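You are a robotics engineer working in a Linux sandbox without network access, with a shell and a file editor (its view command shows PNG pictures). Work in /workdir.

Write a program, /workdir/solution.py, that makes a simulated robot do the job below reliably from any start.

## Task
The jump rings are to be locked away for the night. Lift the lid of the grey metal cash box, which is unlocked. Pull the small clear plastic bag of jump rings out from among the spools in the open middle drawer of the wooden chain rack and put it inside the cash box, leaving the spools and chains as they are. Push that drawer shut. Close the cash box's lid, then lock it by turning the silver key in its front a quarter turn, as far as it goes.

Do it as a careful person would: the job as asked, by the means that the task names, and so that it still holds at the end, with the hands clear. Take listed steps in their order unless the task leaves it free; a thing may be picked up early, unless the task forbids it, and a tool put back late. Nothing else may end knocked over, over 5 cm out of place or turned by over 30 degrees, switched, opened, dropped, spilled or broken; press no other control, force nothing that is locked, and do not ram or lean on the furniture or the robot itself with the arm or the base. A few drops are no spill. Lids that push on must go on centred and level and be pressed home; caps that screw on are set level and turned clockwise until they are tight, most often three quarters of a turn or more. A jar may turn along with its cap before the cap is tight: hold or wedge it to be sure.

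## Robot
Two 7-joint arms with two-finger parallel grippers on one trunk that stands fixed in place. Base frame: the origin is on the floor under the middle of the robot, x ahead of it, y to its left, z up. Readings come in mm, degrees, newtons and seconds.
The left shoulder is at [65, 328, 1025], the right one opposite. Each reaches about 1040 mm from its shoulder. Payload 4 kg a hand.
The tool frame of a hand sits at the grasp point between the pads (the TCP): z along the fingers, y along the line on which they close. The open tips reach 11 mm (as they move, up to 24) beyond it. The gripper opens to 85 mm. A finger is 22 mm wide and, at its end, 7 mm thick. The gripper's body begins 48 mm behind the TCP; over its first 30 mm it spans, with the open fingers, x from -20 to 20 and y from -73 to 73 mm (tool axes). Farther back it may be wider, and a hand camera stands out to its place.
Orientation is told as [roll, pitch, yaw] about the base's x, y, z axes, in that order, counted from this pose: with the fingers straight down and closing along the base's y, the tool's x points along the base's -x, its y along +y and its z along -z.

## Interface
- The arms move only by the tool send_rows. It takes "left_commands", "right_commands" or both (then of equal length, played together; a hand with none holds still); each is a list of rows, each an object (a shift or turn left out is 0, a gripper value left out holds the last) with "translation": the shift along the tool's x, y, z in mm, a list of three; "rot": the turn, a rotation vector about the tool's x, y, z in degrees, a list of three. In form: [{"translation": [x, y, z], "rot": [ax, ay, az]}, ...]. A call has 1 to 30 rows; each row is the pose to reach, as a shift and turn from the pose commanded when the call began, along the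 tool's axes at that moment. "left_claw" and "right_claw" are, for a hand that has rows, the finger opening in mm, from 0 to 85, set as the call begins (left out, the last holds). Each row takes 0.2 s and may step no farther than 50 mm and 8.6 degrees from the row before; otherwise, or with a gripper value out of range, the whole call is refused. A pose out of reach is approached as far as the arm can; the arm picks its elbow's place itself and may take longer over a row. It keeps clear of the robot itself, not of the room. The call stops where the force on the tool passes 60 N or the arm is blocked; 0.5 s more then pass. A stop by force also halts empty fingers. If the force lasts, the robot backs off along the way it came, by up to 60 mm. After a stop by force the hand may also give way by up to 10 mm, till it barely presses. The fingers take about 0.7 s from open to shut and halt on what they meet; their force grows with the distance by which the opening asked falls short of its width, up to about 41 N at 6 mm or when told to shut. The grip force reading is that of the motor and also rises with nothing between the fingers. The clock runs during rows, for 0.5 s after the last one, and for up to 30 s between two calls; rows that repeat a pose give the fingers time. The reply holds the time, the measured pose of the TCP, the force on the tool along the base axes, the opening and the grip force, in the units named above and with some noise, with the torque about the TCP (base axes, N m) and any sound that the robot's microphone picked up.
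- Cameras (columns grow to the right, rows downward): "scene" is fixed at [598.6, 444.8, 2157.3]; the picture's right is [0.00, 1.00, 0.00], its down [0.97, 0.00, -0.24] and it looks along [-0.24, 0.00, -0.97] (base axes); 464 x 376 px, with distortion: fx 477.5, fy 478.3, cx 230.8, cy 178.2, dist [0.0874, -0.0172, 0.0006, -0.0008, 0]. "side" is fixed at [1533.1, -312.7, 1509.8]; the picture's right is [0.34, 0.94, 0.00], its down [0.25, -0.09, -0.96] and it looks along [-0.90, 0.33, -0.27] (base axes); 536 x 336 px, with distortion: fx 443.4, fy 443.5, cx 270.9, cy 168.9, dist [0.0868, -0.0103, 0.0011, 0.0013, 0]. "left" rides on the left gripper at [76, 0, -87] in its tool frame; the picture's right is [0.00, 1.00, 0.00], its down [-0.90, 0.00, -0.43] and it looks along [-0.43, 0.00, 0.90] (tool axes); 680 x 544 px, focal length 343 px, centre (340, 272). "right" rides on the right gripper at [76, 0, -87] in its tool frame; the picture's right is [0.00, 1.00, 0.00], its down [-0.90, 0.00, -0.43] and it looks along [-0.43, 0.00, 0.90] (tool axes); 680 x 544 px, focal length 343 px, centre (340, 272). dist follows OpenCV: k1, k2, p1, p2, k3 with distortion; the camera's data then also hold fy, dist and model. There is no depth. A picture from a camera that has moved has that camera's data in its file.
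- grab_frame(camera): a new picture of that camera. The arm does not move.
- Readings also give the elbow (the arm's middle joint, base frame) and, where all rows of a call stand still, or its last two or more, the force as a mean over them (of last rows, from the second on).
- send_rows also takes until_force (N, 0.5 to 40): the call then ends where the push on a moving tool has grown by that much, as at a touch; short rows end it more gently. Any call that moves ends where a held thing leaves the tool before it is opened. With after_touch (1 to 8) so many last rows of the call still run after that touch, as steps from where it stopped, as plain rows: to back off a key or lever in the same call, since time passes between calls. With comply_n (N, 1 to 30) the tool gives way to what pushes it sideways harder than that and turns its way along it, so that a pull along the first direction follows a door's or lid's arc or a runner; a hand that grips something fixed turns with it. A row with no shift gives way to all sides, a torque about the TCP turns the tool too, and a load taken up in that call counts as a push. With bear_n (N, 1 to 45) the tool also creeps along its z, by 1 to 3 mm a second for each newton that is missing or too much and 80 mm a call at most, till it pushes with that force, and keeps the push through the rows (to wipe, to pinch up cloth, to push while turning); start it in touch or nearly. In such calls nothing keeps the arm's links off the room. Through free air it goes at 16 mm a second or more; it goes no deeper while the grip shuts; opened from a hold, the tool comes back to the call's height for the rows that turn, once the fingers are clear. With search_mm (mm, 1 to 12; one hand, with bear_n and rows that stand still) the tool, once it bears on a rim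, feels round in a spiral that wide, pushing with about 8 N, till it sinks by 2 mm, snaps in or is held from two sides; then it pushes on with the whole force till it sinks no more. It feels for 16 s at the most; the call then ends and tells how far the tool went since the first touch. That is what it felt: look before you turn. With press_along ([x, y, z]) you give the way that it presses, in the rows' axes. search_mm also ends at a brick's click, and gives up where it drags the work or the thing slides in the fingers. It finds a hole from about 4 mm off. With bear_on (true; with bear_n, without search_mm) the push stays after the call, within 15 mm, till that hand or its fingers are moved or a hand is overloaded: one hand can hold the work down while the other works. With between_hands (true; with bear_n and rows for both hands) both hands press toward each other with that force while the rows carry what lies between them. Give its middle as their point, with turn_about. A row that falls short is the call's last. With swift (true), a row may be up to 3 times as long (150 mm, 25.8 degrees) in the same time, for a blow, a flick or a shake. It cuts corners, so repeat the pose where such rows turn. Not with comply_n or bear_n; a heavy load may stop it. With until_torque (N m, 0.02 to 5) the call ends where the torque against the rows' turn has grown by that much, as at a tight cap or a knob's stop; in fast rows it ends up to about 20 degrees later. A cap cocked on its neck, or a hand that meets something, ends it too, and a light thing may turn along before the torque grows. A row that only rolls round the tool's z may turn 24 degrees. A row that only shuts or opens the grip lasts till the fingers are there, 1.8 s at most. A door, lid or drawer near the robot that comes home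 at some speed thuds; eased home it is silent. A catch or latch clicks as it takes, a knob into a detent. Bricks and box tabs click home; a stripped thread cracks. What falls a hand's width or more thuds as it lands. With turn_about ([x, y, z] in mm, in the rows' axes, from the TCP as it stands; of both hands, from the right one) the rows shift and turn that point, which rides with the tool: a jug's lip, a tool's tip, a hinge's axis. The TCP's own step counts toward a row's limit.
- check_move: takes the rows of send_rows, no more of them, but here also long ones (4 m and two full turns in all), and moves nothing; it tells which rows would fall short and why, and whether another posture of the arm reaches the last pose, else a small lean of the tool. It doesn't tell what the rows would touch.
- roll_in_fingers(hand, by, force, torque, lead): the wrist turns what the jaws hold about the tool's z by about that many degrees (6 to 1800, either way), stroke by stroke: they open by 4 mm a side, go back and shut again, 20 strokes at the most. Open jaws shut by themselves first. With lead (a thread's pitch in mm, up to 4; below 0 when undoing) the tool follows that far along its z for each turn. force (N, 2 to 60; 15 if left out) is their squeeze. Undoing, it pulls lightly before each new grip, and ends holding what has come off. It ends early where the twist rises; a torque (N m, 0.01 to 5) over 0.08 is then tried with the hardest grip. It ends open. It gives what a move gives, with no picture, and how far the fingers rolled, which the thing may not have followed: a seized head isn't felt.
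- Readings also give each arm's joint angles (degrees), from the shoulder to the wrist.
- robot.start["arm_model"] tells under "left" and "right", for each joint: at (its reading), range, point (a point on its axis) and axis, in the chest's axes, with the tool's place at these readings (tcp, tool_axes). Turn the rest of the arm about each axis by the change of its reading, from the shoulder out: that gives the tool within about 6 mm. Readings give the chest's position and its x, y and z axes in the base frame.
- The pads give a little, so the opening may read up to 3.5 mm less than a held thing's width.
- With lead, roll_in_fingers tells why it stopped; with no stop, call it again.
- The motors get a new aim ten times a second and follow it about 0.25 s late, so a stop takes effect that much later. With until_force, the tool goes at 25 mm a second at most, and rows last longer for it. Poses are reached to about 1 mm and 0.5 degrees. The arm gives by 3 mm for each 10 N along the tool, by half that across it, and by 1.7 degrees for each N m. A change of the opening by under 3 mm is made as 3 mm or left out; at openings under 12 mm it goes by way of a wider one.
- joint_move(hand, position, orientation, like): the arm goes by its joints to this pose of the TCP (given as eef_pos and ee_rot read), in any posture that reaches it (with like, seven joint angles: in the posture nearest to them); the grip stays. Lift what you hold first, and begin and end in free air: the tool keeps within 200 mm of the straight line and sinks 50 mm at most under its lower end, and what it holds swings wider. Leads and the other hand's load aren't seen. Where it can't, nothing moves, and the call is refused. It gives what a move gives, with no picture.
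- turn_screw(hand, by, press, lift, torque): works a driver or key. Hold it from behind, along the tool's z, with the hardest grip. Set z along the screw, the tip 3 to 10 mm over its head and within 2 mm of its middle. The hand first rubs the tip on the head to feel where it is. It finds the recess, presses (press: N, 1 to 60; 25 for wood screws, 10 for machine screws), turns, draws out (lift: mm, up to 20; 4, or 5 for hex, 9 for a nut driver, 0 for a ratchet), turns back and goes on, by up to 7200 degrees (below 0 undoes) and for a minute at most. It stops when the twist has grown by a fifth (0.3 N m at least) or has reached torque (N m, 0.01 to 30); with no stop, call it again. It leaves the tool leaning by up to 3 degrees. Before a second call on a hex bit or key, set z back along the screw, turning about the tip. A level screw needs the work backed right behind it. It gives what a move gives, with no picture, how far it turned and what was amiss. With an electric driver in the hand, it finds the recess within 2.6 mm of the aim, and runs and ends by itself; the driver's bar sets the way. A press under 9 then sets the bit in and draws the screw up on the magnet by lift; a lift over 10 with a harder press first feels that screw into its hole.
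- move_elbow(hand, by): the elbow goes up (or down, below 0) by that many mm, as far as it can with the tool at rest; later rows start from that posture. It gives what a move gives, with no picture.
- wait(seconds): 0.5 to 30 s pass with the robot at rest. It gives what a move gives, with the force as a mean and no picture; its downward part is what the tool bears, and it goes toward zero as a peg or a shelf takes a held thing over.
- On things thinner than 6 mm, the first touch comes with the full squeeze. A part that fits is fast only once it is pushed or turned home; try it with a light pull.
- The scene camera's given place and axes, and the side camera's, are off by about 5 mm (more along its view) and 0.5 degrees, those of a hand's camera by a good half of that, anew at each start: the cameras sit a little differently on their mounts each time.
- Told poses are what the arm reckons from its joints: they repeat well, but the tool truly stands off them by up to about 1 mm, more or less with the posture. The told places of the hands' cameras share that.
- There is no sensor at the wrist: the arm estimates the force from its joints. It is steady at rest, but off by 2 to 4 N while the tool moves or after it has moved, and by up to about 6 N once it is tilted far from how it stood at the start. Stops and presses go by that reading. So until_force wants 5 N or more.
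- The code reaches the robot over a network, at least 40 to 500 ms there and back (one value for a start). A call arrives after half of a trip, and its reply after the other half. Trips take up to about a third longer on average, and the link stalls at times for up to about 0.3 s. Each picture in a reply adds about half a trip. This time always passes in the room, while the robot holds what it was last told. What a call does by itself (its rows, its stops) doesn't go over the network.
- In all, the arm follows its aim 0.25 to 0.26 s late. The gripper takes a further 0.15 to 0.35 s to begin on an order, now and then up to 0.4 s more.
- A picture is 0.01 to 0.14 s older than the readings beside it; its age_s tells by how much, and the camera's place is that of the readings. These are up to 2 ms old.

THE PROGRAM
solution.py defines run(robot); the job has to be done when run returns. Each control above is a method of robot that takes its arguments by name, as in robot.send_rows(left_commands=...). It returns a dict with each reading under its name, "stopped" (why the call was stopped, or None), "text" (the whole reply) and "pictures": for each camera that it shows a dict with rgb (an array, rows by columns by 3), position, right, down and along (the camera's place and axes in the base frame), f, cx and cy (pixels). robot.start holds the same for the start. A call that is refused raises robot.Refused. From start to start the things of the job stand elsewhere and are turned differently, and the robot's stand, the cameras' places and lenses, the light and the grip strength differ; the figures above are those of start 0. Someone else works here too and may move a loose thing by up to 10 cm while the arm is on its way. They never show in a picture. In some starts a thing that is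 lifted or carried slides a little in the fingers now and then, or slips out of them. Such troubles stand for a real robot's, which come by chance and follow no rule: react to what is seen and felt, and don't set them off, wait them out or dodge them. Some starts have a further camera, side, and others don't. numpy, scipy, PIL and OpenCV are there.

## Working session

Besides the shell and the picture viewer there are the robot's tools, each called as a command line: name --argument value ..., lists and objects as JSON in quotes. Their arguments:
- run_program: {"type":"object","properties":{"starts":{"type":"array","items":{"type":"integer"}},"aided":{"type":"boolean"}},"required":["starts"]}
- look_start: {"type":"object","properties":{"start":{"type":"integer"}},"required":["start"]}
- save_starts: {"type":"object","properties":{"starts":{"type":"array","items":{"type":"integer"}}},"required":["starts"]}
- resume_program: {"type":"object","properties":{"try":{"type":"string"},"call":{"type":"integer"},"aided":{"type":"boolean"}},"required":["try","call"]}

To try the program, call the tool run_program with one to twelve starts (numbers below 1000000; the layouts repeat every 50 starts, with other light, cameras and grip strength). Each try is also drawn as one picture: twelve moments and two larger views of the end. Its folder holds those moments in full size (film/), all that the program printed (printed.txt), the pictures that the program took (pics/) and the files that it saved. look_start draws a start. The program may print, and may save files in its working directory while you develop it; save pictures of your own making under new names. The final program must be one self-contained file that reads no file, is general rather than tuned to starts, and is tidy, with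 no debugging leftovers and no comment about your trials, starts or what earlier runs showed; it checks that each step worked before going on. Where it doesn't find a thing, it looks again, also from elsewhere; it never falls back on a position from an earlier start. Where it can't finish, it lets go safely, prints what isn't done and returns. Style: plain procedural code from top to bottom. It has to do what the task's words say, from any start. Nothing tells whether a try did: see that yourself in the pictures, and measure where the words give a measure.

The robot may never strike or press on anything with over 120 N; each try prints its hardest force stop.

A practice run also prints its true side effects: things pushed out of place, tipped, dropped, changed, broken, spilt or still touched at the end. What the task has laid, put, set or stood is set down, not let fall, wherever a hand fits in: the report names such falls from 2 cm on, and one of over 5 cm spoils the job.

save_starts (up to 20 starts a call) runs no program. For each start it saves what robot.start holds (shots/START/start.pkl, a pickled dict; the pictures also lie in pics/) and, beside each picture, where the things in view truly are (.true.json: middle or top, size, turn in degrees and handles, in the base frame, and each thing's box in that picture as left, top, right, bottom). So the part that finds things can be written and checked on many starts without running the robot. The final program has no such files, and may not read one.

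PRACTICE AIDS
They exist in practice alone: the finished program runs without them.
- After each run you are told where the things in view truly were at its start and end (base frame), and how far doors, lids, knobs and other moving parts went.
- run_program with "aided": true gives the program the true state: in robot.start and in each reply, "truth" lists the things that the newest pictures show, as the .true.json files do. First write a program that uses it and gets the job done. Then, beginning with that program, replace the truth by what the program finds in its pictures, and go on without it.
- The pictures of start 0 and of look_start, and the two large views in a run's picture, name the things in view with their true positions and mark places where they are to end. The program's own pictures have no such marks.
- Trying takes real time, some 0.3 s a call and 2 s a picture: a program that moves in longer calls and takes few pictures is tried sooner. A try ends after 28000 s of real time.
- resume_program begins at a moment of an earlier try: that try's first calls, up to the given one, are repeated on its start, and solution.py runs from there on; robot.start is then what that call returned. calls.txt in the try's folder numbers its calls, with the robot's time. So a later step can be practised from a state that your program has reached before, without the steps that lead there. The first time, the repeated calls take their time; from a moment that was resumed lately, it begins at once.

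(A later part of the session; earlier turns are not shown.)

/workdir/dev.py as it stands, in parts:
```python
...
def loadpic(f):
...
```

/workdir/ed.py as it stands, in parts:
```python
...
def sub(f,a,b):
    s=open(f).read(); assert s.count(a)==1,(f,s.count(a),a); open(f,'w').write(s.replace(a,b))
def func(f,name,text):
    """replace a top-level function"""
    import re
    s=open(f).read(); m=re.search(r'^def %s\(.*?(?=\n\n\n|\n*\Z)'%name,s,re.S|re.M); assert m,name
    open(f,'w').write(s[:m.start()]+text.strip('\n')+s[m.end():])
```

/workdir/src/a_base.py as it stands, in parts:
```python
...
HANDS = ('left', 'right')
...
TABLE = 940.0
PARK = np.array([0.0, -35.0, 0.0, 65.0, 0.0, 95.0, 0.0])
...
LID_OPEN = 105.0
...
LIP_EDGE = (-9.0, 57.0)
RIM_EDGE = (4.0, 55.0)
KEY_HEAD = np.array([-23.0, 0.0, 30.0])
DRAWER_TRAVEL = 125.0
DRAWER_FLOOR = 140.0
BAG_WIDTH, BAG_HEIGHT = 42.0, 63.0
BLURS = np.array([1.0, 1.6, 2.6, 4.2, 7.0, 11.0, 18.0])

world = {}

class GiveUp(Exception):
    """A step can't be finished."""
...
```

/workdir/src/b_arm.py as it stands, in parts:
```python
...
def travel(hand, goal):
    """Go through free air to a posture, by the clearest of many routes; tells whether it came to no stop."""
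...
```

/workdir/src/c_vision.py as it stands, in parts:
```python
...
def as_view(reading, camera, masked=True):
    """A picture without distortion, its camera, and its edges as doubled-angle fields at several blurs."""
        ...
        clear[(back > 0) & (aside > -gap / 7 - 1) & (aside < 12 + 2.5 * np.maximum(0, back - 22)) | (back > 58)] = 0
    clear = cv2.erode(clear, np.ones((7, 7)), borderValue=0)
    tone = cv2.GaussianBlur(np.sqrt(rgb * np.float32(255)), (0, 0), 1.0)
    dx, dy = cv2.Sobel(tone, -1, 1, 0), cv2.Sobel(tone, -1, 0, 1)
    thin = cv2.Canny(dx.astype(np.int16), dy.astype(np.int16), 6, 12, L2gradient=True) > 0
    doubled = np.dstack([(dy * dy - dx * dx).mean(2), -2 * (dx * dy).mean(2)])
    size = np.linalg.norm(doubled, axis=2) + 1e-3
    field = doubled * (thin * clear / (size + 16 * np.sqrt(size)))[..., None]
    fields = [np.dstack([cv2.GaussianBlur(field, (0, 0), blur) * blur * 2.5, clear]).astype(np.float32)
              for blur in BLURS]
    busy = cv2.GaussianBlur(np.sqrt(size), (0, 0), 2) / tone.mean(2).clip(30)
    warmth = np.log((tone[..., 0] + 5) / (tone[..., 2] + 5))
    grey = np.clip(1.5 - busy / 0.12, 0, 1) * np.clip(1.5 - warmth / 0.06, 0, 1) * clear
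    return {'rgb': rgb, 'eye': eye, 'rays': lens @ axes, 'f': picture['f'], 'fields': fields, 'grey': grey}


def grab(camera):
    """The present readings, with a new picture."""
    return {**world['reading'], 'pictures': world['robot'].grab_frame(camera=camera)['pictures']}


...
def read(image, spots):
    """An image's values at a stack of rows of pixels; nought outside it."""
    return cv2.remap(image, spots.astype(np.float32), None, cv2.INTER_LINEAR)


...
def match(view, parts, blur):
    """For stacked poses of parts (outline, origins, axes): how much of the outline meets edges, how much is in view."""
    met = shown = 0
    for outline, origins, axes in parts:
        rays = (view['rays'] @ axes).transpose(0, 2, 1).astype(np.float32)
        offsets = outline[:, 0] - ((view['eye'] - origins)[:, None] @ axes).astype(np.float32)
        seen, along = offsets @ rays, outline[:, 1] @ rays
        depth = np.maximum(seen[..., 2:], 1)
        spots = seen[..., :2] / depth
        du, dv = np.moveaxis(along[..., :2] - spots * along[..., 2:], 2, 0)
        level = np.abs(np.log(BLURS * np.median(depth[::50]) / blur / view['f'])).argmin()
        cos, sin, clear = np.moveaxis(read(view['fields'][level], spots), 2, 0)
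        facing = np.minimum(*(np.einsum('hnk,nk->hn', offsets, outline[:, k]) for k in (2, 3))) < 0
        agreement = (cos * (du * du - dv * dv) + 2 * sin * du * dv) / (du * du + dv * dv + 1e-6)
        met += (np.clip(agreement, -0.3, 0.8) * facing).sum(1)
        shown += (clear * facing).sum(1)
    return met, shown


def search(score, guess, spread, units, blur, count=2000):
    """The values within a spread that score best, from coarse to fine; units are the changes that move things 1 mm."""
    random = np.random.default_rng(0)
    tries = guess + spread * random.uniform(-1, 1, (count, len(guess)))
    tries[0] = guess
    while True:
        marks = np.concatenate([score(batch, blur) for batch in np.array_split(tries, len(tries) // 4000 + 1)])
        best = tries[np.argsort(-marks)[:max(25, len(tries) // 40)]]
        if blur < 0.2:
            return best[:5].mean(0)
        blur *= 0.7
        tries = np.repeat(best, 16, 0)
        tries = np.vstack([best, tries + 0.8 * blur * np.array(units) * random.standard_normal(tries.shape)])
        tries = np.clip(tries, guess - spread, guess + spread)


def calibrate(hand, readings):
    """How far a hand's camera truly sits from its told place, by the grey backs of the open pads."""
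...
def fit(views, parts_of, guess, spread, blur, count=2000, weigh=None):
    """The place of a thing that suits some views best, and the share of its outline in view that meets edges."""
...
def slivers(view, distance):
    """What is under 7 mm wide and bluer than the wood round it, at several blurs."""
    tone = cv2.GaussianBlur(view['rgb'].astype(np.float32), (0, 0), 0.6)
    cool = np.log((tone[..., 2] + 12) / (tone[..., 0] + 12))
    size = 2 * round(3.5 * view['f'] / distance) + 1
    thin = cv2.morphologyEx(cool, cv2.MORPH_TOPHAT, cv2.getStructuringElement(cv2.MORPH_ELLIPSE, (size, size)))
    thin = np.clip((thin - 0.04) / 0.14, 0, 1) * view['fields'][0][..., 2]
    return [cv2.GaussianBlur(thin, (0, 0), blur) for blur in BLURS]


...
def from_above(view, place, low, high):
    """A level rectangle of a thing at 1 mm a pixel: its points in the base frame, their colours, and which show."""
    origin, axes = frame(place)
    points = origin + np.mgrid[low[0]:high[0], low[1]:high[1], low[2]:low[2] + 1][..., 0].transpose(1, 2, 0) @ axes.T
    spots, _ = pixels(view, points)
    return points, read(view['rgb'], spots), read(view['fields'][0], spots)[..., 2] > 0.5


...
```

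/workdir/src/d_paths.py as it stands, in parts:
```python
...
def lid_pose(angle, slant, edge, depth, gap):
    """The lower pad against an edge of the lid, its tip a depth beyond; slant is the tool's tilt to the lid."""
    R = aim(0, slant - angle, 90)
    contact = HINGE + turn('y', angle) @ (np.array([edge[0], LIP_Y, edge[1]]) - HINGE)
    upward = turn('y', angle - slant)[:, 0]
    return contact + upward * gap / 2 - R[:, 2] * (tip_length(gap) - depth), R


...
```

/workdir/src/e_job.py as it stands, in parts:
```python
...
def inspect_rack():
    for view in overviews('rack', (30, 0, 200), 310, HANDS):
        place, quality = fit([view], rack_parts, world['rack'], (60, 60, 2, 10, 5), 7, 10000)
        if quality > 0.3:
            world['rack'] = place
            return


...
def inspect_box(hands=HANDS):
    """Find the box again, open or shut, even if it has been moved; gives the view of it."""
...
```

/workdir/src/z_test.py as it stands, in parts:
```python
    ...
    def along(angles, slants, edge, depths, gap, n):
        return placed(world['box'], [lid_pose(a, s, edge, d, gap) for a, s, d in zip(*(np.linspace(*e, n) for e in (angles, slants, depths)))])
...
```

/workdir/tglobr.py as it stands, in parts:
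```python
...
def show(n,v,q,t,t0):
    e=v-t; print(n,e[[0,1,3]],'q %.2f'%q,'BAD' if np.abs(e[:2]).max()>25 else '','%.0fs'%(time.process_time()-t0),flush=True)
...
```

```bash
cd /workdir; cat src/d_paths.py src/e_job.py
```

```text
# ---------------------------------------------------------------- paths of the hand

def view_path(place, target, distance, heading, tilt, steeper=14):
    """A pose from which the hand's camera has a thing's point in the clear part of its picture."""
    R = aim(heading, tilt)
    camera = np.array(target) - distance * aim(heading, tilt - steeper)[:, 2]
    return placed(place, [(camera - R @ (76, 0, -87), R)])


def scan_path(middle, heading, tilt):
    """Three poses side by side that look steeply down into the drawer."""
    targets = [(35, middle, 200) + aside * turn('z', heading)[:, 1] for aside in (-45, 0, 45)]
    return [view_path(world['rack'], target, 230, heading, tilt, 22)[0] for target in targets]


def lid_pose(angle, slant, edge, depth, gap):
    """The lower pad against an edge of the lid, its tip a depth beyond; slant is the tool's tilt to the lid."""
    R = aim(0, slant - angle, 90)
    contact = HINGE + turn('y', angle) @ (np.array([edge[0], LIP_Y, edge[1]]) - HINGE)
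    upward = turn('y', angle - slant)[:, 0]
    return contact + upward * gap / 2 - R[:, 2] * (tip_length(gap) - depth), R


def lift_path(last_tilt):
    """Hover, stand before the lip, slip a finger under it, raise the lid past its balance and draw back."""
    path = [lid_pose(0, 50, (-50, 150), 8, 50), lid_pose(0, 50, (-28, 62), 8, 50),
            lid_pose(0, 50, (-20, 53.5), 8, 50), lid_pose(0, 50, (-8.5, 53.5), 8, 50)]
    path += [lid_pose(a, a + np.interp(a, (20, 90), (50, last_tilt)), (-8.5, 57), 8.5, 50) for a in range(0, 91, 3)]
    return placed(world['box'], path + [(path[-1][0] + (-110, 0, 15), path[-1][1])])


def pinch_path(tilt, ahead, depth, roll):
    """Hover, stand over the bag, lower the pads round its top edge, draw it out and lift it clear."""
    heading = world['bag'][3]
    R = aim(heading, tilt, roll)
    corner = world['bag'][:3] + turn('z', heading) @ (ahead, 0, -depth)
    tcp = corner + 11 * R[:, 0] - 24 * R[:, 2]
    drawn = aim(heading, tilt + 9 * (tilt > 45), roll)
    back = turn('z', heading)[:, 0] * (-25 if tilt < 45 else -70)
    return [(tcp + back + (0, 0, 90), drawn), (tcp + back / 5 + (0, 0, depth + 14), R), (tcp, R),
            (tcp + 24 * (R - drawn)[:, 2] + (0, 0, 56), drawn), (tcp + back + (0, 0, 125), drawn)]


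def lay_path(heading, lean, tilt, aside):
    """Hover, bring the leaning bag down on to the box's floor, and draw back."""
    R = turn('z', heading) @ turn('x', lean) @ aim(0, tilt)
    corners = world['held'] @ R.T
    knuckles = [R @ (x, y, -55) for x in (-25, 25) for y in (-62, 62) if R[2, 1] * y < 0]
    span = np.vstack([corners, knuckles])[:, :2]
    tcp = np.array([*((85, aside) - (span.min(0) + span.max(0)) / 2), -corners[:, 2].min()])
    away = -14 * R[:, 2] + (0, 0, 8)
    return placed(world['box'], [(tcp - 70 * R[:, 2] + (0, 0, 90), R), (tcp + (0, 0, 15), R), (tcp, R),
                                 (tcp + away, R), (tcp - 50 * R[:, 2] + (0, 0, 110), R)])


def carry_path(hand, back, *option):
    """From over the drawer, along the rack's front and round its corner, on to the path that lays the bag down."""
    (p, R), path = tool_pose(hand), lay_path(*option)
    origin, axes = frame(world['rack'])
    here, there = (p - origin) @ axes, (path[0][0] - origin) @ axes
    corner = origin + axes @ (here[0] - back, np.clip(there[1], -280, 280), here[2])
    spin = Rotation.from_matrix(R.T @ path[0][1]).as_rotvec()
    return [(p, R), (corner, R @ Rotation.from_rotvec(0.4 * spin).as_matrix())] + path


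def push_path(side, heading, tilt):
    """Hover, stand before a cheek of the drawer, push it nearly and then fully home, and draw back."""
    R = aim(heading, tilt, 90)
    shut = DRAWER_TRAVEL - world['rack'][4]
    stops = ((shut - 75, 70), (shut - 20, 0), (DRAWER_TRAVEL - 22, 0), (DRAWER_TRAVEL + 8, 0), (0, 70))
    return placed(world['rack'], [(np.array([x - 50, side * 180, 195 + z]) - 24 * R[:, 2], R) for x, z in stops])


def lower_paths(slant):
    """The stages of closing the lid: it is pinched at its front wall, then handed over to the lower finger."""
    def along(angles, slants, edge, depths, gap, n):
        return [lid_pose(a, s, edge, d, gap) for a, s, d in zip(*(np.linspace(*e, n) for e in (angles, slants, depths)))]

    stages = [[lid_pose(LID_OPEN, slant, (-25, 55), -90, 16)],
              [lid_pose(LID_OPEN, slant, RIM_EDGE, -28, 16)],
              [lid_pose(LID_OPEN, slant, RIM_EDGE, 15, 16)],
              along((LID_OPEN, 65), (slant, 147), RIM_EDGE, (15, 15), 16, 15),
              along((62, 62), (142, 134), RIM_EDGE, (18, 14), 24, 3),
              along((57, 55), (126, 100), RIM_EDGE, (19, 9), 44, 7)
              + along((51, 27), (97, 80), RIM_EDGE, (9, 8), 44, 7)
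              + along((24, 14), (74, 64), LIP_EDGE, (7.5, 7.5), 44, 7),
              along((12, 4), (62, 54), LIP_EDGE, (7, 7), 44, 6)
              + along((3, -1.5), (53, 48.5), LIP_EDGE, (7, 7), 44, 16),
              [lid_pose(0, 50, (-28, 54), 7, 44), lid_pose(0, 50, (-50, 150), 7, 44)]]
    return [placed(world['box'], stage) for stage in stages]


def key_path(first, last, depth, tilt):
    """Hover, stand off the key, take its head between the pads, swing it through, and draw back."""
    path = []
    for angle, back in [(first / 2, 135), (first, 40)] + [(a, 0) for a in np.linspace(first, last, 15)] \
            + [(last, 30), (last / 2, 135)]:
        R = turn('x', angle) @ aim(0, tilt)
        path.append((KEY_HEAD - R[:, 2] * (24 - depth + back), R))
    return placed(world['box'], path)


VIEWS = [(abs(heading) / 6 + abs(tilt - 45) / 3, (heading, tilt))
         for heading in (0, -25, 25, -50, 50) for tilt in (30, 45, 60)]
SCANS = [(abs(heading) / 6 + (tilt - 32), (heading, tilt))
         for heading in (0, -25, 25) for tilt in (32, 42, 52, 62)]
LIFTS = [(0, (50,)), (4, (62,)), (10, (72,))]
PINCHES = [(0, (30, -10, 15, 0)), (8, (40, -5, 13, 0)), (40, (50, 10, 10, 0)), (80, (58, 18, 8, 8))]
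LAYS = [(extra + abs(aside) / 10 + 55 - lean, (heading * side, lean * side, tilt, aside))
        for extra, heading, tilt in ((0, 0, 5), (2, 30, 30), (3, 0, 30), (3, 30, 5), (3, -30, 5), (5, 55, 30),
                                     (10, 0, 42), (20, -20, 40), (20, 10, 52))
        for side in (-1, 1) for aside in (0, -35, 35) for lean in (55, 42)]
CARRIES = [(extra + back / 4, (back, *option)) for extra, option in LAYS for back in (0, 70, 150)]
PUSHES = [(abs(heading) / 2 + (70 - tilt) / 4 + 4 * (side > 0), (side, heading, tilt))
          for side in (-1, 1) for heading in (0, -20, 20) for tilt in (70, 50, 30)]
LOWERS = [(0, (155,)), (3, (163,)), (8, (170,)), (8, (148,))]
TURNS = [(0, (30,)), (6, (20,)), (6, (42,)), (15, (10,))]



# ---------------------------------------------------------------- finding things

def look(hand):
    return as_view(grab(hand), hand)


def unfold():
    """Draw both hands up and toward their shoulders, fold the arms with the cameras on top, and calibrate those."""
    for hand in HANDS:
        p, R = tool_pose(hand)
        outward = (p - shoulder_of(hand)) * (1, 1, 0)
        outward /= np.linalg.norm(outward)
        tipped = Rotation.from_rotvec(np.cross(outward, (0, 0, 8)), degrees=True).as_matrix() @ R
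        move(hand, [(p - 80 * outward + (0, 0, 80), tipped)])
        if world['reading']['stopped'] or not joint_leg(hand, joints(hand), PARK, 3):
            raise GiveUp('an arm was stopped on its way')
    world['mount'] = {hand: calibrate(hand, [world['robot'].start, grab(hand)]) for hand in HANDS}


def survey():
    """Find the box and the rack from afar, with the hands' cameras panned if need be, and then from close by."""
    start = world['robot'].start
    views = [as_view(start, camera) for camera in start['pictures']]
    views += [as_view(grab(camera), camera) for camera in start['pictures'] if camera not in HANDS]
    for pan in (0, 30, -30):
        for hand in HANDS:
            travel(hand, PARK + (0, 0, 0, 0, pan, 0, 0))
            views.append(look(hand))
            travel(hand, PARK)
        rack, sure = fit(views, rack_parts, (550, 100, TABLE, 0, DRAWER_TRAVEL), (500, 800, 0, 85, 0), 16, 100000)
        box, surer = fit(views, box_parts, (550, 100, TABLE, 0, 0, 90), (500, 800, 0, 85, 0, 0), 16, 100000, grey_lid)
        if min(sure, surer) > 0.17:
            world.update(rack=rack, box=box)
            try:
                inspect_rack()
                inspect_box()
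                return
            except GiveUp:
                travel(world.pop('busy', 'left'), PARK)
                del world['rack'], world['box']
    raise GiveUp('the cash box or the rack is not to be found')


def overviews(name, target, distance, hands):
    """Views of a thing, each from somewhere else, for as long as the caller asks for more."""
    options = list(VIEWS)
    for _ in range(3):
        hand, option = stand_by(lambda *o: view_path(world[name], target, distance, *o), options, hands)
        options = [o for o in options if o[1][0] != option[0]]
        yield look(hand)
    raise GiveUp('the %s is not to be seen' % name)


def inspect_rack():
    for view in overviews('rack', (30, 0, 200), 310, HANDS):
        place, quality = fit([view], rack_parts, world['rack'], (60, 60, 2, 10, 5), 7, 10000)
        if quality > 0.3:
            world['rack'] = place
            return


def inspect_drawer():
    """Measure how far the drawer is out."""
    for view in overviews('rack', (70, 0, 200), 330, HANDS):
        place, quality = fit([view], rack_parts, np.r_[world['rack'][:4], 60], (0, 0, 0, 0, 70), 2, 200)
        if quality > 0.2:
            world['rack'] = place
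            return


def inspect_box(hands=HANDS):
    """Find the box again, open or shut, even if it has been moved; gives the view of it."""
    x, y, _, yaw = world['box'][:4]
    for view in overviews('box', (85, 0, 60), 360, hands):
        fits = [fit([view], box_parts, (x, y, TABLE, yaw, lid, 45), (130, 130, 3, 30, 2, 50), 10, 25000)
                for lid in (0, LID_OPEN)]
        place, quality = max(fits, key=lambda f: f[1])
        if quality > 0.42:
            world['box'] = place
            return view


def refine_box(hand, lid_play=0):
    """Correct the box's place from close by; tells whether it was seen there."""
    x, y, _, yaw, lid, _ = world['box']
    place, quality = fit([look(hand)], box_parts, (x, y, TABLE, yaw, lid, 45), (11, 11, 3, 3, lid_play, 50), 2, 6000)
    seen = quality > 0.4 and np.abs(place[:2] - (x, y)).max() < 10
    if seen:
        world['box'] = place
    return seen


def approach_box(path_of, options, claw, hands=HANDS, moving=None):
    """Bring a hand to the first pose of a path, and do so anew if it doesn't see the box where it stood."""
    for again in (False, True):
        hand, option = stand_by(path_of, options, hands, moving)
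        grip(hand, claw)
        if refine_box(hand) or again:
            return hand, option
        inspect_box(hands)


def refine_bag(hand):
    """Correct the bag's place from over it; tells whether it was seen there."""
    place, quality = fit_bag([look(hand)], world['bag'], (22, 10, 0, 12), 4000)
    if quality > 0.6:
        world['bag'] = place
    return quality > 0.6


def approach_bag():
    """Search the drawer, stretch by stretch, till an open hand hovers over the bag and sees it edge on."""
    origin, axes = frame(world['rack'])
    among = np.r_[origin + axes @ (40, 0, DRAWER_FLOOR + BAG_HEIGHT), world['rack'][3]]
    for middle in (0, 90, -90):
        hand, option = stand_by(lambda *o: scan_path(middle, *o), SCANS)
        views = [look(hand) for pose in scan_path(middle, *option) if move(hand, [pose], 85)]
        world['bag'], quality = fit_bag(views, among, (40, 165, 0, 90), 60000)
        if quality > 0.36:
            hand, option = stand_by(pinch_path, PINCHES)
            if refine_bag(hand):
                grip(hand, 22)
                return hand, option
    raise GiveUp('the bag is not to be seen in the drawer')


def holding(hand):
    return opening(hand) > 0.25


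# ---------------------------------------------------------------- the steps

def raise_lid(hand, option):
    """Slip a finger under the lid's lip and raise the lid past its balance; tells whether all of that went through."""
    if not (move(hand, lift_path(*option)[1:2], until_force=10) and refine_box(hand)):
        return False
    path = lift_path(*option)
    return move(hand, path[1:4], step=10) and move(hand, path[4:], step=25)


def open_lid():
    for _ in range(4):
        hand, option = approach_box(lift_path, LIFTS, 50, moving='lid')
        if not raise_lid(hand, option):
            withdraw(hand)
        inspect_box()
        if world['box'][4] > 90:
            return
    raise GiveUp('the lid stays down')


def take_bag():
    """Pinch the bag's top edge and draw it up out of its gap; gives the hand that has it."""
    for _ in range(4):
        hand, option = approach_bag()
        if move(hand, pinch_path(*option)[1:2], until_force=10) and refine_bag(hand):
            path = pinch_path(*option)
            move(hand, path[1:3], step=5, until_force=12)
            if 0.25 < grip(hand, 0) < 5:
                p, R = tool_pose(hand)
                corners = [(x * BAG_WIDTH / 2, 0, -z * BAG_HEIGHT) for x in (-1, 1) for z in (0, 1)]
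                world['held'] = (world['bag'][:3] + corners @ turn('z', world['bag'][3]).T - p) @ R
                if move(hand, path[3:4], step=6) and move(hand, path[4:], step=20) and holding(hand):
                    return hand
                del world['held']
            grip(hand, 22)
        move(hand, pinch_path(*option)[:1])
    raise GiveUp('the bag does not stay in the fingers')


def lay_bag(hand):
    """Carry the bag to the box, low over drawer and table, and lay it on the box's floor."""
    _, (back, *option), _ = plan(lambda *o: carry_path(hand, *o), CARRIES, (hand,), onward=True)
    move(hand, carry_path(hand, back, *option)[1:3], step=25, swing=5)
    if holding(hand) and not refine_box(hand):
        inspect_box((hand,))
        _, option = stand_by(lay_path, LAYS, (hand,))
    path = lay_path(*option)
    if holding(hand) and move(hand, path[1:2], step=20):
        move(hand, path[2:3], step=1.5, until_force=6)
        del world['held']
        for claw in (12, 26):
            grip(hand, claw)
        move(hand, path[3:], step=20)
    world.pop('held', None)


def stow_bag():
    for _ in range(3):
        lay_bag(take_bag())
        if pale_area(inspect_box()) > 400:
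            return
    raise GiveUp('the bag is not in the box')


def shut_drawer():
    """Push a cheek of the drawer with shut fingers till the drawer is home."""
    for _ in range(3):
        hand, option = stand_by(push_path, PUSHES, moving='drawer')
        path = push_path(*option)
        if move(hand, path[1:2], claw=0) and move(hand, path[2:3], step=10, until_force=30):
            move(hand, path[3:4], step=4, until_force=15)
        move(hand, path[4:])
        world['rack'][4] = 0
        inspect_drawer()
        if world['rack'][4] < 7:
            return
    raise GiveUp('the drawer stays out')


def lower_lid(hand, option):
    """Pinch the lid's front wall, tip it on to the lower finger and ease it down; tells whether that went through."""
    stages = lower_paths(*option)
    if not (move(hand, stages[1] + stages[2], step=10) and grip(hand, 12) > 13 and move(hand, stages[3])):
        return False
    grip(hand, 24)
    if not move(hand, stages[4], step=10):
        return False
    grip(hand, 44)
    world['box'][4] = 58
    refine_box(hand, 8)
    if not move(hand, lower_paths(*option)[5], step=10):
        return False
    world['box'][4] = 14
    refine_box(hand, 4)
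    for _ in range(3):
        stages = lower_paths(*option)
        if move(hand, stages[6], step=10, until_force=7):
            return move(hand, stages[7], step=20)
        world['box'][:3] -= 3 * frame(world['box'])[1][:, 0]
    return False


def close_lid():
    inspect_box()
    for _ in range(3):
        hand, option = approach_box(lambda slant: sum(lower_paths(slant), []), LOWERS, 34, moving='lid')
        if lower_lid(hand, option):
            world['box'][4] = 0
        else:
            withdraw(hand)
            world['box'][4] = LID_OPEN
        inspect_box()
        if world['box'][4] < 1.5:
            return
    raise GiveUp('the lid stays up')


def swing_key(first, last, depth, claw, least):
    """Grip the key's head and, if it is that wide, swing it round its axis; gives the width held at the end."""
    hand, option = approach_box(lambda tilt: key_path(first, last, depth, tilt), TURNS, claw)
    path, width = key_path(first, last, depth, *option), 0
    if move(hand, path[1:2]) and move(hand, path[2:3], step=10, until_force=10):
        if grip(hand, 0) > least and move(hand, path[3:-2]):
            width = opening(hand)
        grip(hand, opening(hand) + 14)
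    p, R = tool_pose(hand)
    move(hand, [(p - 30 * R[:, 2], R), path[-1]])
    refine_box(hand)
    return width


def lock_box():
    """Turn the level key half way by its edges, then by its faces till it stands upright at its stop."""
    for _ in range(3):
        swing_key(0, 42, 6, 34, 18)
        if 1.5 < swing_key(-22, 3, 10, 30, 1.5) < 5 and world['box'][5] < 25:
            return
    raise GiveUp('the key does not turn')


def withdraw(hand):
    """Open the fingers a little, and draw the hand back along them and up."""
    grip(hand, min(85, opening(hand) + 20))
    p, R = tool_pose(hand)
    move(hand, [(p - 35 * R[:, 2], R), (p - 60 * R[:, 2] + (0, 0, 70), R)], step=20)


def let_go():
    """Lower what the busy hand still holds till it touches, and take the hand away."""
    hand = world.get('busy', 'left')
    p, R = tool_pose(hand)
    if world.pop('held', None) is not None and holding(hand):
        move(hand, [(np.r_[p[:2], TABLE + 40], R)], step=10, until_force=7)
    withdraw(hand)


def run(robot):
    world.clear()
    world.update(robot=robot, reading=robot.start, model=robot.start['arm_model'])
    steps = [('open the cash box', open_lid), ('put the bag in it', stow_bag), ('shut the drawer', shut_drawer),
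             ('close the lid', close_lid), ('lock the box', lock_box)]
    try:
        unfold()
        survey()
        while steps:
            steps[0][1]()
            del steps[0]
    except (GiveUp, robot.Refused) as reason:
        print('Not done: %s (%s).' % (', '.join(name for name, _ in steps), reason))
    try:
        if steps:
            let_go()
        travel(world.get('busy', 'left'), PARK)
    except (GiveUp, robot.Refused) as reason:
        print('The arm is not folded away (%s).' % reason)
```

```bash
cd /workdir; cat src/x_log.py src/y_model.py src/z_test.py build.sh ed.py ev.py drag.py; free -m; nproc; du -sh runs shots
```

```text
# ---- development overlay: logging
import pickle, time, sys, traceback
np.set_printoptions(precision=1, suppress=True, linewidth=220)
_print = print
def note(*a):
    with open('log.txt', 'a') as f: _print(*a, file=f)
TRUE = {}
def true_places(r):
    if 'truth' not in r: return
    T = {t['name']: t for t in r['truth']}
    if 'cash box lid' in T:
        l = T['cash box lid']; yaw = np.degrees(np.arctan2(-l['axis'][0], l['axis'][1]))
        box = np.array([*(np.array(l['pivot']) - turn('z', yaw) @ HINGE)[:2], TABLE, yaw, l['now'], TRUE.get('box', [90] * 6)[5]])
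        if 'cash box key' in T:
            k = np.array(T['cash box key']['pivot']); d = l['pivot'] - k; box[3] = (yaw + np.degrees(np.arctan2(d[1], d[0]))) / 2; box[:2] = k[:2]; box[5] = T['cash box key']['now']
        TRUE['box'] = box
    if 'middle chain drawer' in T:
        dr = T['middle chain drawer']; a = np.degrees(np.arctan2(-dr['axis'][1], -dr['axis'][0]))
        TRUE['rack'] = np.array([*(dr['centre'] + np.array(dr['axis']) * (125 - dr['now']))[:2], TABLE, a, dr['now']])
    if 'small bag of jump rings' in T:
        g = T['small bag of jump rings']; TRUE['bag'] = np.array([*g['centre'][:2], g['foot_top_z'][1], g.get('yaw', 0)]); TRUE['g'] = (g['centre'], g.get('yaw'), g.get('tilt'), g.get('foot_top_z'))
def versus(name, place):
    if name not in TRUE: return ''
    e = place - TRUE[name]; e[:3] = e[:3] @ turn('z', TRUE[name][3]); return 'err %s' % e
class Logged:
    def __init__(s, robot): s.r = robot; s.start = robot.start; s.Refused = robot.Refused; s.n = 0; true_places(robot.start)
    def __getattr__(s, name):
        def call(**kw):
            h = kw.get('hand') or ('left' if 'left_commands' in kw else 'right')
            try: r = getattr(s.r, name)(**kw)
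            except s.Refused as e:
                note('REFUSED', name, e); raise
            s.n += 1; true_places(r)
            if name in ('send_rows', 'joint_move'):
                ex = [l[:200] for l in r['text'].split('\n') if not l.startswith(('left_', 'right_', 'clock', 'chest')) and 'joints allow' not in l]
                note('%3d %s %s t%.0f' % (s.n, name[0], h[0], r['clock']), np.array(r[h + '_eef_pos']), 'F', np.array(r[h + '_contact_force']), 'w', r[h + '_width'], 'q', np.round(r[h + '_joint angles']).astype(int), ex or '')
            return r
        return call
def caller():
    return '/'.join(f.name for f in traceback.extract_stack()[:-2] if f.name in globals() and f.name not in ('run', 'look', 'overviews', 'grab'))
_run, _plan, _grab, _fit, _fit_bag, _pale_area = run, plan, grab, fit, fit_bag, pale_area
def run(robot): _run(Logged(robot)); note('END cpu %.0f' % time.process_time(), TRUE)
def plan(path_of, options, hands=HANDS, moving=None, onward=False):
    out = _plan(path_of, options, hands, moving, onward); note('PLAN', caller(), out[0], out[1], out[2].round()); return out
COUNT = [0]
def grab(cam):
    reply = _grab(cam); COUNT[0] += 1; name = '%02d_%s_%s' % (COUNT[0], cam, caller().replace('_', '').replace('/', '-')); p = dict(reply['pictures'][cam])
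    cv2.imwrite(name + '.png', p.pop('rgb')[:, :, ::-1])
    pickle.dump((p, {k: v for k, v in reply.items() if k != 'pictures'}, {'true': TRUE, **{k: v for k, v in world.items() if k in ('box', 'rack', 'bag', 'held', 'mount')}}), open(name + '.pkl', 'wb'))
    note('   LOOK', name, TRUE.get('g', ''))
    return reply
def fit(views, parts_of, *a):
    place, q = _fit(views, parts_of, *a); name = parts_of.__name__[:-6]; note('   FIT', caller(), name, place, 'q %.2f' % q, versus(name, place)); return place, q
def fit_bag(*a):
    place, q = _fit_bag(*a); note('   FIT', caller(), 'bag', place, 'q %.2f' % q, versus('bag', place)); return place, q
def pale_area(view):
    a = _pale_area(view); note('   FIT pale', a); return a

MODEL = {'left': {'at': [-108.52, -19.69, -78.38, 89.85, -19.34, 93.98, -150.55], 'range': [[-175.0, 175.0], [-126.0, 126.0], [-175.0, 175.0], [2.0, 145.0], [-175.0, 175.0], [-117.0, 117.0], [-175.0, 175.0]], 'point': [[60.0, 330.0, -128.4], [54.9, 328.3, 0.0], [71.4, 259.1, 198.1], [97.0, 186.7, 394.1], [281.1, 283.7, 406.6], [373.3, 335.4, 414.1], [373.5, 335.3, 246.6]], 'axis': [[0.0, 0.0, -1.0], [-0.9482, -0.3176, 0.0], [0.107, -0.3195, 0.9415], [-0.4839, 0.8105, 0.33], [0.8688, 0.4901, 0.0704], [-0.4913, 0.871, -0.0003], [0.001, 0.0002, -1.0]], 'slides': [False, False, False, False, False, False, False], 'tcp': [373.7, 335.3, 104.6], 'tool_axes': [[-1.0, 0.0004, -0.001], [0.0004, 1.0, 0.0002], [0.001, 0.0002, -1.0]]}, 'right': {'at': [80.83, -7.56, 74.18, 92.92, 7.02, 89.1, 173.41], 'range': [[-175.0, 175.0], [-126.0, 126.0], [-175.0, 175.0], [2.0, 145.0], [-175.0, 175.0], [-117.0, 117.0], [-175.0, 175.0]], 'point': [[60.0, -330.0, -128.4], [65.3, -330.9, 0.0], [67.2, -359.2, 208.6], [62.0, -380.2, 417.9], [268.2, -349.0, 415.7], [373.3, -336.1, 414.1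], [373.4, -335.2, 246.7]], 'axis': [[0.0, 0.0, 1.0], [-0.9872, 0.1594, 0.0], [0.021, 0.1298, -0.9913], [-0.1171, 0.985, 0.1265], [-0.9927, -0.1198, 0.0147], [-0.1198, 0.9928, 0.0043], [-0.0005, -0.0044, 1.0]], 'slides': [False, False, False, False, False, False, False], 'tcp': [373.5, -334.5, 104.6], 'tool_axes': [[-1.0, -0.005, -0.0005], [-0.005, 1.0, 0.0044], [0.0005, 0.0044, -1.0]]}}

def run(robot):
    robot = Logged(robot)
    world.update(robot=robot, reading=robot.start, model=MODEL, busy='right')
    hand = 'right'; slant = 170
    def tr():
        robot.grab_frame(camera=hand); return TRUE['box'].copy()
    def along(angles, slants, edge, depths, gap, n):
        return placed(world['box'], [lid_pose(a, s, edge, d, gap) for a, s, d in zip(*(np.linspace(*e, n) for e in (angles, slants, depths)))])
    for ez, bias, claw, end, last in [(3, 0, 14, 147, 65), (3, 2.5, 12, 147, 65), (3, 2.5, 14, 147, 65), (3, 0, 15, 147, 65), (-3, 2.5, 14, 147, 65), (-3, 0, 15, 147, 65), (3, 0, 14, 155, 75), (3, 0, 12, 147, 65)]:
        t0 = tr(); world['box'] = t0 + np.r_[turn('z', t0[3]) @ (3, -1.5, ez), 0, 0, 0]
        edge = (4 + bias, 55)
        move(hand, along((105, 105), (slant, slant), edge, (-28, 15), 16, 2), step=10); f0 = np.array(world['reading'][hand + '_contact_force'])
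        w = grip(hand, claw); g = world['reading'][hand + '_grasp_force']; f1 = np.array(world['reading'][hand + '_contact_force'])
        arc = along((105, last), (slant, end), edge, (15, 15), 16, 15)
        move(hand, arc); t1 = tr(); f2 = np.array(world['reading'][hand + '_contact_force'])
        note('RESULT', ez, bias, claw, end, last, 'w', w, g, opening(hand), world['reading'][hand + '_grasp_force'], 'dF', f1 - f0, f2, 'drag', np.r_[((t1 - t0)[:3] @ turn('z', t0[3]))[:2], t1[3] - t0[3]], 'lid', t1[4])
        move(hand, arc[::-1]); grip(hand, 34)
        move(hand, along((105, 105), (slant, slant), edge, (15, -28), 16, 2), step=10)
#!/bin/bash
cd /workdir; cat src/{a_base,b_arm,c_vision,d_paths,e_job}.py "$@" > solution.py; python -m pyflakes solution.py 2>/dev/null; python -c "import ast;ast.parse(open('solution.py').read())"
A,B,C,D,E,X=('/workdir/src/'+f for f in ('a_base.py','b_arm.py','c_vision.py','d_paths.py','e_job.py','x_log.py'))
def sub(f,a,b):
    s=open(f).read(); assert s.count(a)==1,(f,s.count(a),a); open(f,'w').write(s.replace(a,b))
def func(f,name,text):
    """replace a top-level function"""
    import re
    s=open(f).read(); m=re.search(r'^def %s\(.*?(?=\n\n\n|\n*\Z)'%name,s,re.S|re.M); assert m,name
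    open(f,'w').write(s[:m.start()]+text.strip('\n')+s[m.end():])
import subprocess,sys
out=subprocess.run(['python','stats.py']+sys.argv[1:],capture_output=True,text=True).stdout.split('\n')
for l in out:
    if l[:3].isdigit():
        if not l.endswith('[]'): print(l[:330])
    elif l: print(l[:58].strip().replace('refine_','r_').replace('approach_','a_').replace('inspect_','i_'),l[58:].split('mean')[0].replace('start',''),('max'+l.split('max')[1]) if 'max' in l else '')
from dev import *
rows=[]
for d in sorted(sum([glob.glob('runs/%s_*'%r) for r in sys.argv[1:]],[])):
    if not os.path.exists(d+'/log.txt'): continue
    L=open(d+'/log.txt').read(); m=re.search(r'PLAN close_lid/approach_box/stand_by (\w+) \((.*?),?\)',L)
    if not m: continue
    def T(pat,i=0):
        f=sorted(glob.glob(d+'/*'+pat+'.pkl'))
        return pickle.load(open(f[i],'rb'))[2]['true']['box'] if -len(f)<=i<len(f) else None
    seq=[T('survey-inspectbox'),T('closelid-approachbox-refinebox'),T('lowerlid-refinebox'),T('lowerlid-refinebox',1),T('closelid-inspectbox',-1),T('swingkey-refinebox',-1)]
    if any(s is None for s in seq): continue
    A=turn('z',seq[0][3]); dd=[np.r_[((b-a)[:3]@A)[:2],b[3]-a[3]] for a,b in zip(seq,seq[1:])]
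    e=re.search(r'FIT close_lid/approach_box/refine_box .*? err \[(.*?)\]',L)[1].split()
    rows.append((m[2],d[5:].replace('start',''),m[1][0],' '.join('%3.0f%4.0f%5.1f |'%tuple(x) for x in dd),'err',*e[:5]))
for r in sorted(rows): print(*r)
               total        used        free      shared  buff/cache   available
Mem:            3984         361        3618          13         234        3622
Swap:              0           0           0
2
2.3G	runs
551M	shots
```

```bash
cd /workdir; cat dev.py | head -40; cat > /tmp/e.py <<'EOF'
from ed import *
sub(A,"RIM_EDGE = (4.0, 55.0)\n","RIM_EDGE = (4.0, 55.0)\nRIM_PINCH = (6.5, 55.0)\n")
sub(D,"[lid_pose(LID_OPEN, slant, RIM_EDGE, -28, 16)]","[lid_pose(LID_OPEN, slant, RIM_PINCH, -28, 16)]")
sub(D,"[lid_pose(LID_OPEN, slant, RIM_EDGE, 15, 16)]","[lid_pose(LID_OPEN, slant, RIM_PINCH, 15, 16)]")
sub(D,"along((LID_OPEN, 65), (slant, 147), RIM_EDGE,","along((LID_OPEN, 65), (slant, 147), RIM_PINCH,")
EOF
python /tmp/e.py 2>&1 || (cp /tmp/e.py ./_e.py; python _e.py; rm _e.py); grep -n RIM_ src/*.py; ls runs/022_start228; tail -5 runs/022_start228/log.txt; cat runs/022_start228/printed.txt | tail
```

```text
import re,sys,time,pickle,glob,os
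exec(''.join(open('/workdir/src/'+f).read() for f in ('a_base.py','b_arm.py','c_vision.py','d_paths.py')))
np.set_printoptions(precision=1,suppress=True,linewidth=220)
def loadpic(f):
    f=f[:-4]; c,r,w=pickle.load(open(f+'.pkl','rb')); cam=os.path.basename(f).split('_')[1]
    c=dict(c,rgb=cv2.imread(f+'.png')[:,:,::-1]); r=dict(r,pictures={cam:c})
    if cam in HANDS and cam+'_ee_rot' not in r:
        d=os.path.dirname(f); L=open(d+'/log.txt' if os.path.exists(d+'/log.txt') else d+'/printed.txt').read().split('\n')
        i=[k for k,l in enumerate(L) if 'LOOK '+os.path.basename(f) in l][0]
        m=[m for m in (re.match(r' *\d+ [sj] %s t\d+ \[(.*?)\] F .*? w (\S+)'%cam[0],l) for l in L[:i]) if m][-1]
        a=np.radians(25.47); C=np.array([[0,1,0],[-np.cos(a),0,-np.sin(a)],[-np.sin(a),0,np.cos(a)]])
        R=np.array([c[k] for k in ('right','down','along')]).T@C
        r[cam+'_eef_pos']=np.array(m[1].split(),float); r[cam+'_width']=float(m[2]); r[cam+'_ee_rot']=Rotation.from_matrix(R@DOWN).as_euler('xyz',degrees=True)
    return r,cam,w
def draw(view,parts,k=2):
    im=cv2.resize(view['rgb'][:,:,::-1],None,fx=k,fy=k,interpolation=cv2.INTER_CUBIC)
    for o,org,ax in parts:
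        P=org[0]+o[:,0]@ax[0].T; rel=(P-view['eye'])@ax[0]; fac=np.minimum((rel*o[:,2]).sum(1),(rel*o[:,3]).sum(1))<0
        for (u,v),ok in zip(pixels(view,P)[0],fac):
            if ok and abs(u)<2000 and abs(v)<2000: cv2.circle(im,(int(((u+.5)*k-.5)*8),int(((v+.5)*k-.5)*8)),9,(0,0,255),-1,cv2.LINE_AA,3)
    return im
def truebox(r):
    T={t['name']:t for t in r['truth']}
    if 'cash box lid' not in T: return None
    l=T['cash box lid']; yaw=np.degrees(np.arctan2(-l['axis'][0],l['axis'][1]))
    box=np.array([*(np.array(l['pivot'])-turn('z',yaw)@HINGE)[:2],yaw,l['now'],90.])
    if 'cash box key' in T:
        k=np.array(T['cash box key']['pivot']); d=l['pivot']-k; box[2]=(yaw+np.degrees(np.arctan2(d[1],d[0])))/2; box[:2]=k[:2]; box[4]=T['cash box key']['now']
    return np.r_[box[:2],TABLE,box[2:]]
_M={}
def mounts(run):
    f=run+'/mount.pkl'
    if not os.path.exists(f):
        pickle.dump({h:calibrate(h,[loadpic(glob.glob(run+'/*_%s_survey.png'%h)[0])[0]]) for h in HANDS},open(f,'wb'))
    world['mount']=pickle.load(open(f,'rb')); return world['mount']
def getview(f):
    mounts(os.path.dirname(f)); r,cam,w=loadpic(f); return as_view(r,cam),r,w
def sheet(ims,n,out='v/a.png'):
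    H=max(i.shape[0] for i in ims);W=max(i.shape[1] for i in ims)
    ims=[np.pad(i,((0,H-i.shape[0]),(0,W-i.shape[1]),(0,0))) for i in ims]
src/a_base.py:22:RIM_EDGE = (4.0, 55.0)
src/a_base.py:23:RIM_PINCH = (6.5, 55.0)
src/d_paths.py:81:              [lid_pose(LID_OPEN, slant, RIM_PINCH, -28, 16)],
src/d_paths.py:82:              [lid_pose(LID_OPEN, slant, RIM_PINCH, 15, 16)],
src/d_paths.py:83:              along((LID_OPEN, 65), (slant, 147), RIM_PINCH, (15, 15), 16, 15),
src/d_paths.py:84:              along((62, 62), (142, 134), RIM_EDGE, (18, 14), 24, 3),
src/d_paths.py:85:              along((57, 55), (126, 100), RIM_EDGE, (19, 9), 44, 7)
src/d_paths.py:86:              + along((51, 27), (97, 80), RIM_EDGE, (9, 8), 44, 7)
01_left_unfold.pkl
01_left_unfold.png
02_right_unfold.pkl
02_right_unfold.png
03_scene_survey.pkl
03_scene_survey.png
04_side_survey.pkl
04_side_survey.png
05_left_survey.pkl
05_left_survey.png
06_right_survey.pkl
06_right_survey.png
07_left_survey-inspectrack.pkl
07_left_survey-inspectrack.png
calls.txt
film
film.png
log.txt
pics
printed.txt
solution.py
   FIT survey rack [462.9 410.2 940.    0.2 125. ] q 0.30 err [-8.1  1.2  0.   0.2  0. ]
   FIT survey box [489.1 -47.1 940.   -4.1   0.   90. ] q 0.34 err [0.  0.9 0.  0.5 0.  0. ]
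PLAN survey/inspect_rack/stand_by left (0, 45) [-28. -28.   8.  97. -22.  74.  35.]
 11 j l t55 [ 340.9  409.4 1290.4] F [-0.4  3.9 -2.8] w 85.2 q [-29 -28   8  97 -23  74  36] 
   LOOK 07_left_survey-inspectrack ([510.0, 450.0, 1111.0], 31.0, 3, [1080.0, 1143.0])
```

```bash
cd /workdir; cat > tmem.py <<'EOF'
from dev import *
import resource
def rss(): return resource.getrusage(resource.RUSAGE_SELF).ru_maxrss/1024
d='runs/022_start227'
t=time.process_time(); print('start',rss())
world['mount']={h:np.zeros(3) for h in HANDS}
r=loadpic(glob.glob(d+'/01_*.png')[0])[0]
calibrate('left',[r,r]); print('cal',rss(),time.process_time()-t); t=time.process_time()
fs=sorted(glob.glob(d+'/0[1-6]_*.png')); fs=[f for f in fs if 'inspect' not in f]; print(fs)
views=[as_view(*loadpic(f)[:2]) for f in fs+fs[2:4]]; print('views',rss(),time.process_time()-t); t=time.process_time()
print(fit(views, rack_parts, (550, 100, TABLE, 0, DRAWER_TRAVEL), (500, 800, 0, 85, 0), 16, 100000),rss(),time.process_time()-t); t=time.process_time()
print(fit(views, box_parts, (550, 100, TABLE, 0, 0, 90), (500, 800, 0, 85, 0, 0), 16, 100000, grey_lid),rss(),time.process_time()-t); t=time.process_time()
r,cam,w=loadpic(glob.glob(d+'/*survey-inspectrack.png')[0]); v=as_view(r,cam)
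print(fit([v], rack_parts, w['rack'], (60, 60, 2, 10, 5), 7, 10000),rss(),time.process_time()-t); t=time.process_time()
r,cam,w=loadpic(glob.glob(d+'/*survey-inspectbox.png')[0]); v=as_view(r,cam); x,y,_,yaw=w['box'][:4]
for lid in (0,105): print(fit([v], box_parts, (x, y, TABLE, yaw, lid, 45), (130, 130, 3, 30, 2, 50), 10, 25000),rss(),time.process_time()-t); t=time.process_time()
print(fit([v], box_parts, (x, y, TABLE, yaw, 0, 45), (11, 11, 3, 3, 0, 50), 2, 6000),rss(),time.process_time()-t); t=time.process_time()
EOF
python tmem.py; sed -i 's|len(tries) // 4000 + 1|len(tries) // 500 + 1|' src/c_vision.py; python tmem.py
```

```text
start 80.09765625
cal 185.0234375 0.5863041339999999
['runs/022_start227/01_left_unfold.png', 'runs/022_start227/02_right_unfold.png', 'runs/022_start227/03_scene_survey.png', 'runs/022_start227/04_side_survey.png', 'runs/022_start227/05_left_survey.png', 'runs/022_start227/06_right_survey.png']
views 319.93359375 0.8936961409999999
(array([467.4, 409.4, 940. ,   0.2, 125. ]), np.float32(0.3292296)) 344.68359375 13.015683087
(array([477.8, -22.5, 940. ,   0.9,   0. ,  90. ]), np.float32(0.34414965)) 347.8828125 16.201840764
(array([466.3, 409.2, 941.9,  -0.1, 123.5]), np.float32(0.53781104)) 377.09375 0.6267778340000021
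(array([479.9, -21. , 940.1,   0.3,   0.1,  91. ]), np.float32(0.53641397)) 412.3828125 1.0149271070000019
(array([506.3, -43.7, 938.9,   0.2, 106.9,  92.5]), np.float32(0.20560084)) 412.5078125 1.242369826000001
(array([480. , -20.9, 940.2,   0.3,   0. ,  84.9]), np.float32(0.5364916)) 435.10546875 0.6279207549999981
start 80.44140625
cal 185.3359375 0.6021328579999998
['runs/022_start227/01_left_unfold.png', 'runs/022_start227/02_right_unfold.png', 'runs/022_start227/03_scene_survey.png', 'runs/022_start227/04_side_survey.png', 'runs/022_start227/05_left_survey.png', 'runs/022_start227/06_right_survey.png']
views 320.15234375 0.961378662
(array([467.3, 409.4, 940. ,   0.2, 125. ]), np.float32(0.32928827)) 320.65234375 15.565497071000001
(array([477.9, -22.5, 940. ,   0.9,   0. ,  90. ]), np.float32(0.3441243)) 320.65234375 18.447613992000004
(array([466.3, 409.1, 942. ,  -0.1, 123.5]), np.float32(0.5374465)) 377.59765625 0.7113937439999987
(array([479.9, -20.9, 940.1,   0.3,   0.1,  85.9]), np.float32(0.53665024)) 412.875 1.1950761369999938
(array([506.1, -43.5, 939.2,   0.2, 104.7,  93.3]), np.float32(0.20397979)) 413.0 1.4096657800000045
(array([480. , -20.9, 940.2,   0.3,   0. ,  84.9]), np.float32(0.5364916)) 413.0 0.6994153850000018
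```

```bash
cd /workdir; cat > _e.py <<'EOF'
from ed import *
sub(C,"len(tries) // 500 + 1","len(tries) // 1500 + 1")
sub(C,"""    fields = [np.dstack([cv2.GaussianBlur(field, (0, 0), blur) * blur * 2.5, clear]).astype(np.float32)
              for blur in BLURS]
""","""    fields = [(UNIT * np.dstack([cv2.GaussianBlur(field, (0, 0), blur) * blur * 2.5, clear])).astype(np.int16)
              for blur in BLURS]
""")
sub(C,"""    return {'rgb': rgb, 'eye': eye, 'rays': lens @ axes, 'f': picture['f'], 'fields': fields, 'grey': grey}""",
"""    return dict(rgb=rgb, eye=eye, rays=lens @ axes, f=picture['f'], fields=fields, grey=grey, clear=clear)""")
sub(C,"np.moveaxis(read(view['fields'][level], spots), 2, 0)","np.moveaxis(read(view['fields'][level], spots) / UNIT, 2, 0)")
sub(C,"* view['fields'][0][..., 2]\n","* view['clear']\n")
sub(C,"read(view['fields'][0], spots)[..., 2] > 0.5","read(view['clear'], spots) > 0")
sub(A,"11.0, 18.0])\n","11.0, 18.0])\nUNIT = np.float32(4096)\n")
EOF
python _e.py; python tmem.py
```

```text
start 80.46484375
cal 160.1484375 0.6276399760000001
['runs/022_start227/01_left_unfold.png', 'runs/022_start227/02_right_unfold.png', 'runs/022_start227/03_scene_survey.png', 'runs/022_start227/04_side_survey.png', 'runs/022_start227/05_left_survey.png', 'runs/022_start227/06_right_survey.png']
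views 246.2265625 0.9135813939999999
(array([467.3, 409.4, 940. ,   0.2, 125. ]), np.float32(0.32913294)) 246.4765625 13.89767277
(array([477.9, -22.5, 940. ,   0.9,   0. ,  90. ]), np.float32(0.34396055)) 246.6015625 17.407335776
(array([466.3, 409.2, 941.9,  -0.1, 123.5]), np.float32(0.5377514)) 281.66796875 0.6652451359999958
(array([480. , -21. , 940. ,   0.3,   0.1,  87.5]), np.float32(0.53680325)) 300.70703125 1.101313139999995
(array([506.1, -43.5, 939.1,   0.2, 106.7,  79.8]), np.float32(0.20464557)) 300.70703125 1.2860150440000027
(array([480. , -20.9, 940.2,   0.3,   0. ,  85.4]), np.float32(0.53639865)) 300.70703125 0.6291583880000005
```

```bash
cd /workdir; cat > _e.py <<'EOF'
from ed import *
sub(A,"np.float32(4096)","np.float32(1024)")
func(E,'survey','''
def locate(shots):
    """Search the whole table for the rack and the shut box in (reading, camera) pairs; tells whether both show."""
    views = [as_view(*shot) for shot in shots]
    rack, sure = fit(views, rack_parts, (550, 100, TABLE, 0, DRAWER_TRAVEL), (500, 800, 0, 85, 0), 16, 100000)
    box, surer = fit(views, box_parts, (550, 100, TABLE, 0, 0, 90), (500, 800, 0, 85, 0, 0), 16, 100000, grey_lid)
    if min(sure, surer) > 0.17:
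        world.update(rack=rack, box=box)
    return 'box' in world


def survey():
    """Find the box and the rack from afar, with the hands' cameras panned if need be, and then from close by."""
    start = world['robot'].start
    shots = [(start, camera) for camera in start['pictures']]
    shots += [(grab(camera), camera) for camera in start['pictures'] if camera not in HANDS]
    for pan in (0, 30, -30):
        for hand in HANDS:
            travel(hand, PARK + (0, 0, 0, 0, pan, 0, 0))
            shots.append((grab(hand), hand))
            travel(hand, PARK)
        if locate(shots):
            try:
                inspect_rack()
                inspect_box()
                return
            except GiveUp:
                travel(world.pop('busy', 'left'), PARK)
                del world['rack'], world['box']
    raise GiveUp('the cash box or the rack is not to be found')
''')
EOF
python _e.py; grep -n "mount" src/*.py | head; cat stats.py
```

```text
src/c_vision.py:16:        eye += R @ world['mount'][camera]
src/e_job.py:19:    world['mount'] = {hand: calibrate(hand, [world['robot'].start, grab(hand)]) for hand in HANDS}
src/x_log.py:51:    pickle.dump((p, {k: v for k, v in reply.items() if k != 'pictures'}, {'true': TRUE, **{k: v for k, v in world.items() if k in ('box', 'rack', 'bag', 'held', 'mount')}}), open(name + '.pkl', 'wb'))
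import sys,glob,re,collections,numpy as np
np.set_printoptions(precision=2,suppress=True,linewidth=220)
S=collections.defaultdict(list)
for f in sorted(sum([glob.glob('runs/%s_*/log.txt'%r) for r in sys.argv[1:]],[])):
    L=open(f).read().split('\n'); prev=None; ev=[]; last=''
    for i,l in enumerate(L):
        m=re.match(r'   FIT (\S+) (\w+) \[(.*?)\] q (\S+)(?: err \[(.*)\])?',l)
        if l.startswith('PLAN'): last=l.split()[1].split('/')[0]
        if m:
            row=[float(m[4])]+([float(x) for x in m[5].split()][:5] if m[5] else [])
            if m[1].endswith('inspect_box'):
                if prev is None: prev=row; continue
                lo=min(prev[0],row[0]); row=max(prev,row); prev=None; S[m[1]+' margin'].append(([row[0]-lo],f))
            S[m[1]+' '+m[2]+(' low' if m[1].endswith('lower_lid/refine_box') and float(m[3].split()[4])<30 else '')].append((row,f))
        elif l.startswith('   FIT pale'): S['pale'].append(([float(l.split()[-1])],f))
        elif l.startswith('REFUSED'): ev.append(last+':'+l[:60])
        elif "['" in l or '["' in l:
            t=l[l.index("['") if "['" in l else l.index('["'):]
            if not ('click' in t and last=='shut_drawer'): ev.append('%s@%s:%s'%(last,l.split()[0],re.sub(r'stopped in row|the force on the tool|the commanded pose.*|hand|as much as was asked','',t)[:80]))
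    print(f[5:-8],ev)
for k,v in S.items():
    n=min(len(r) for r,_ in v); a=np.array([r[:n] for r,_ in v])
    print('%-58s n%3d q %.2f..%.2f (%s)'%(k,len(a),a[:,0].min(),a[:,0].max(),v[a[:,0].argmin()][1][5:-8]),*(('mean',a[:,1:].mean(0).round(1),'max',np.abs(a[:,1:]).max(0)) if n>1 else ()))
```

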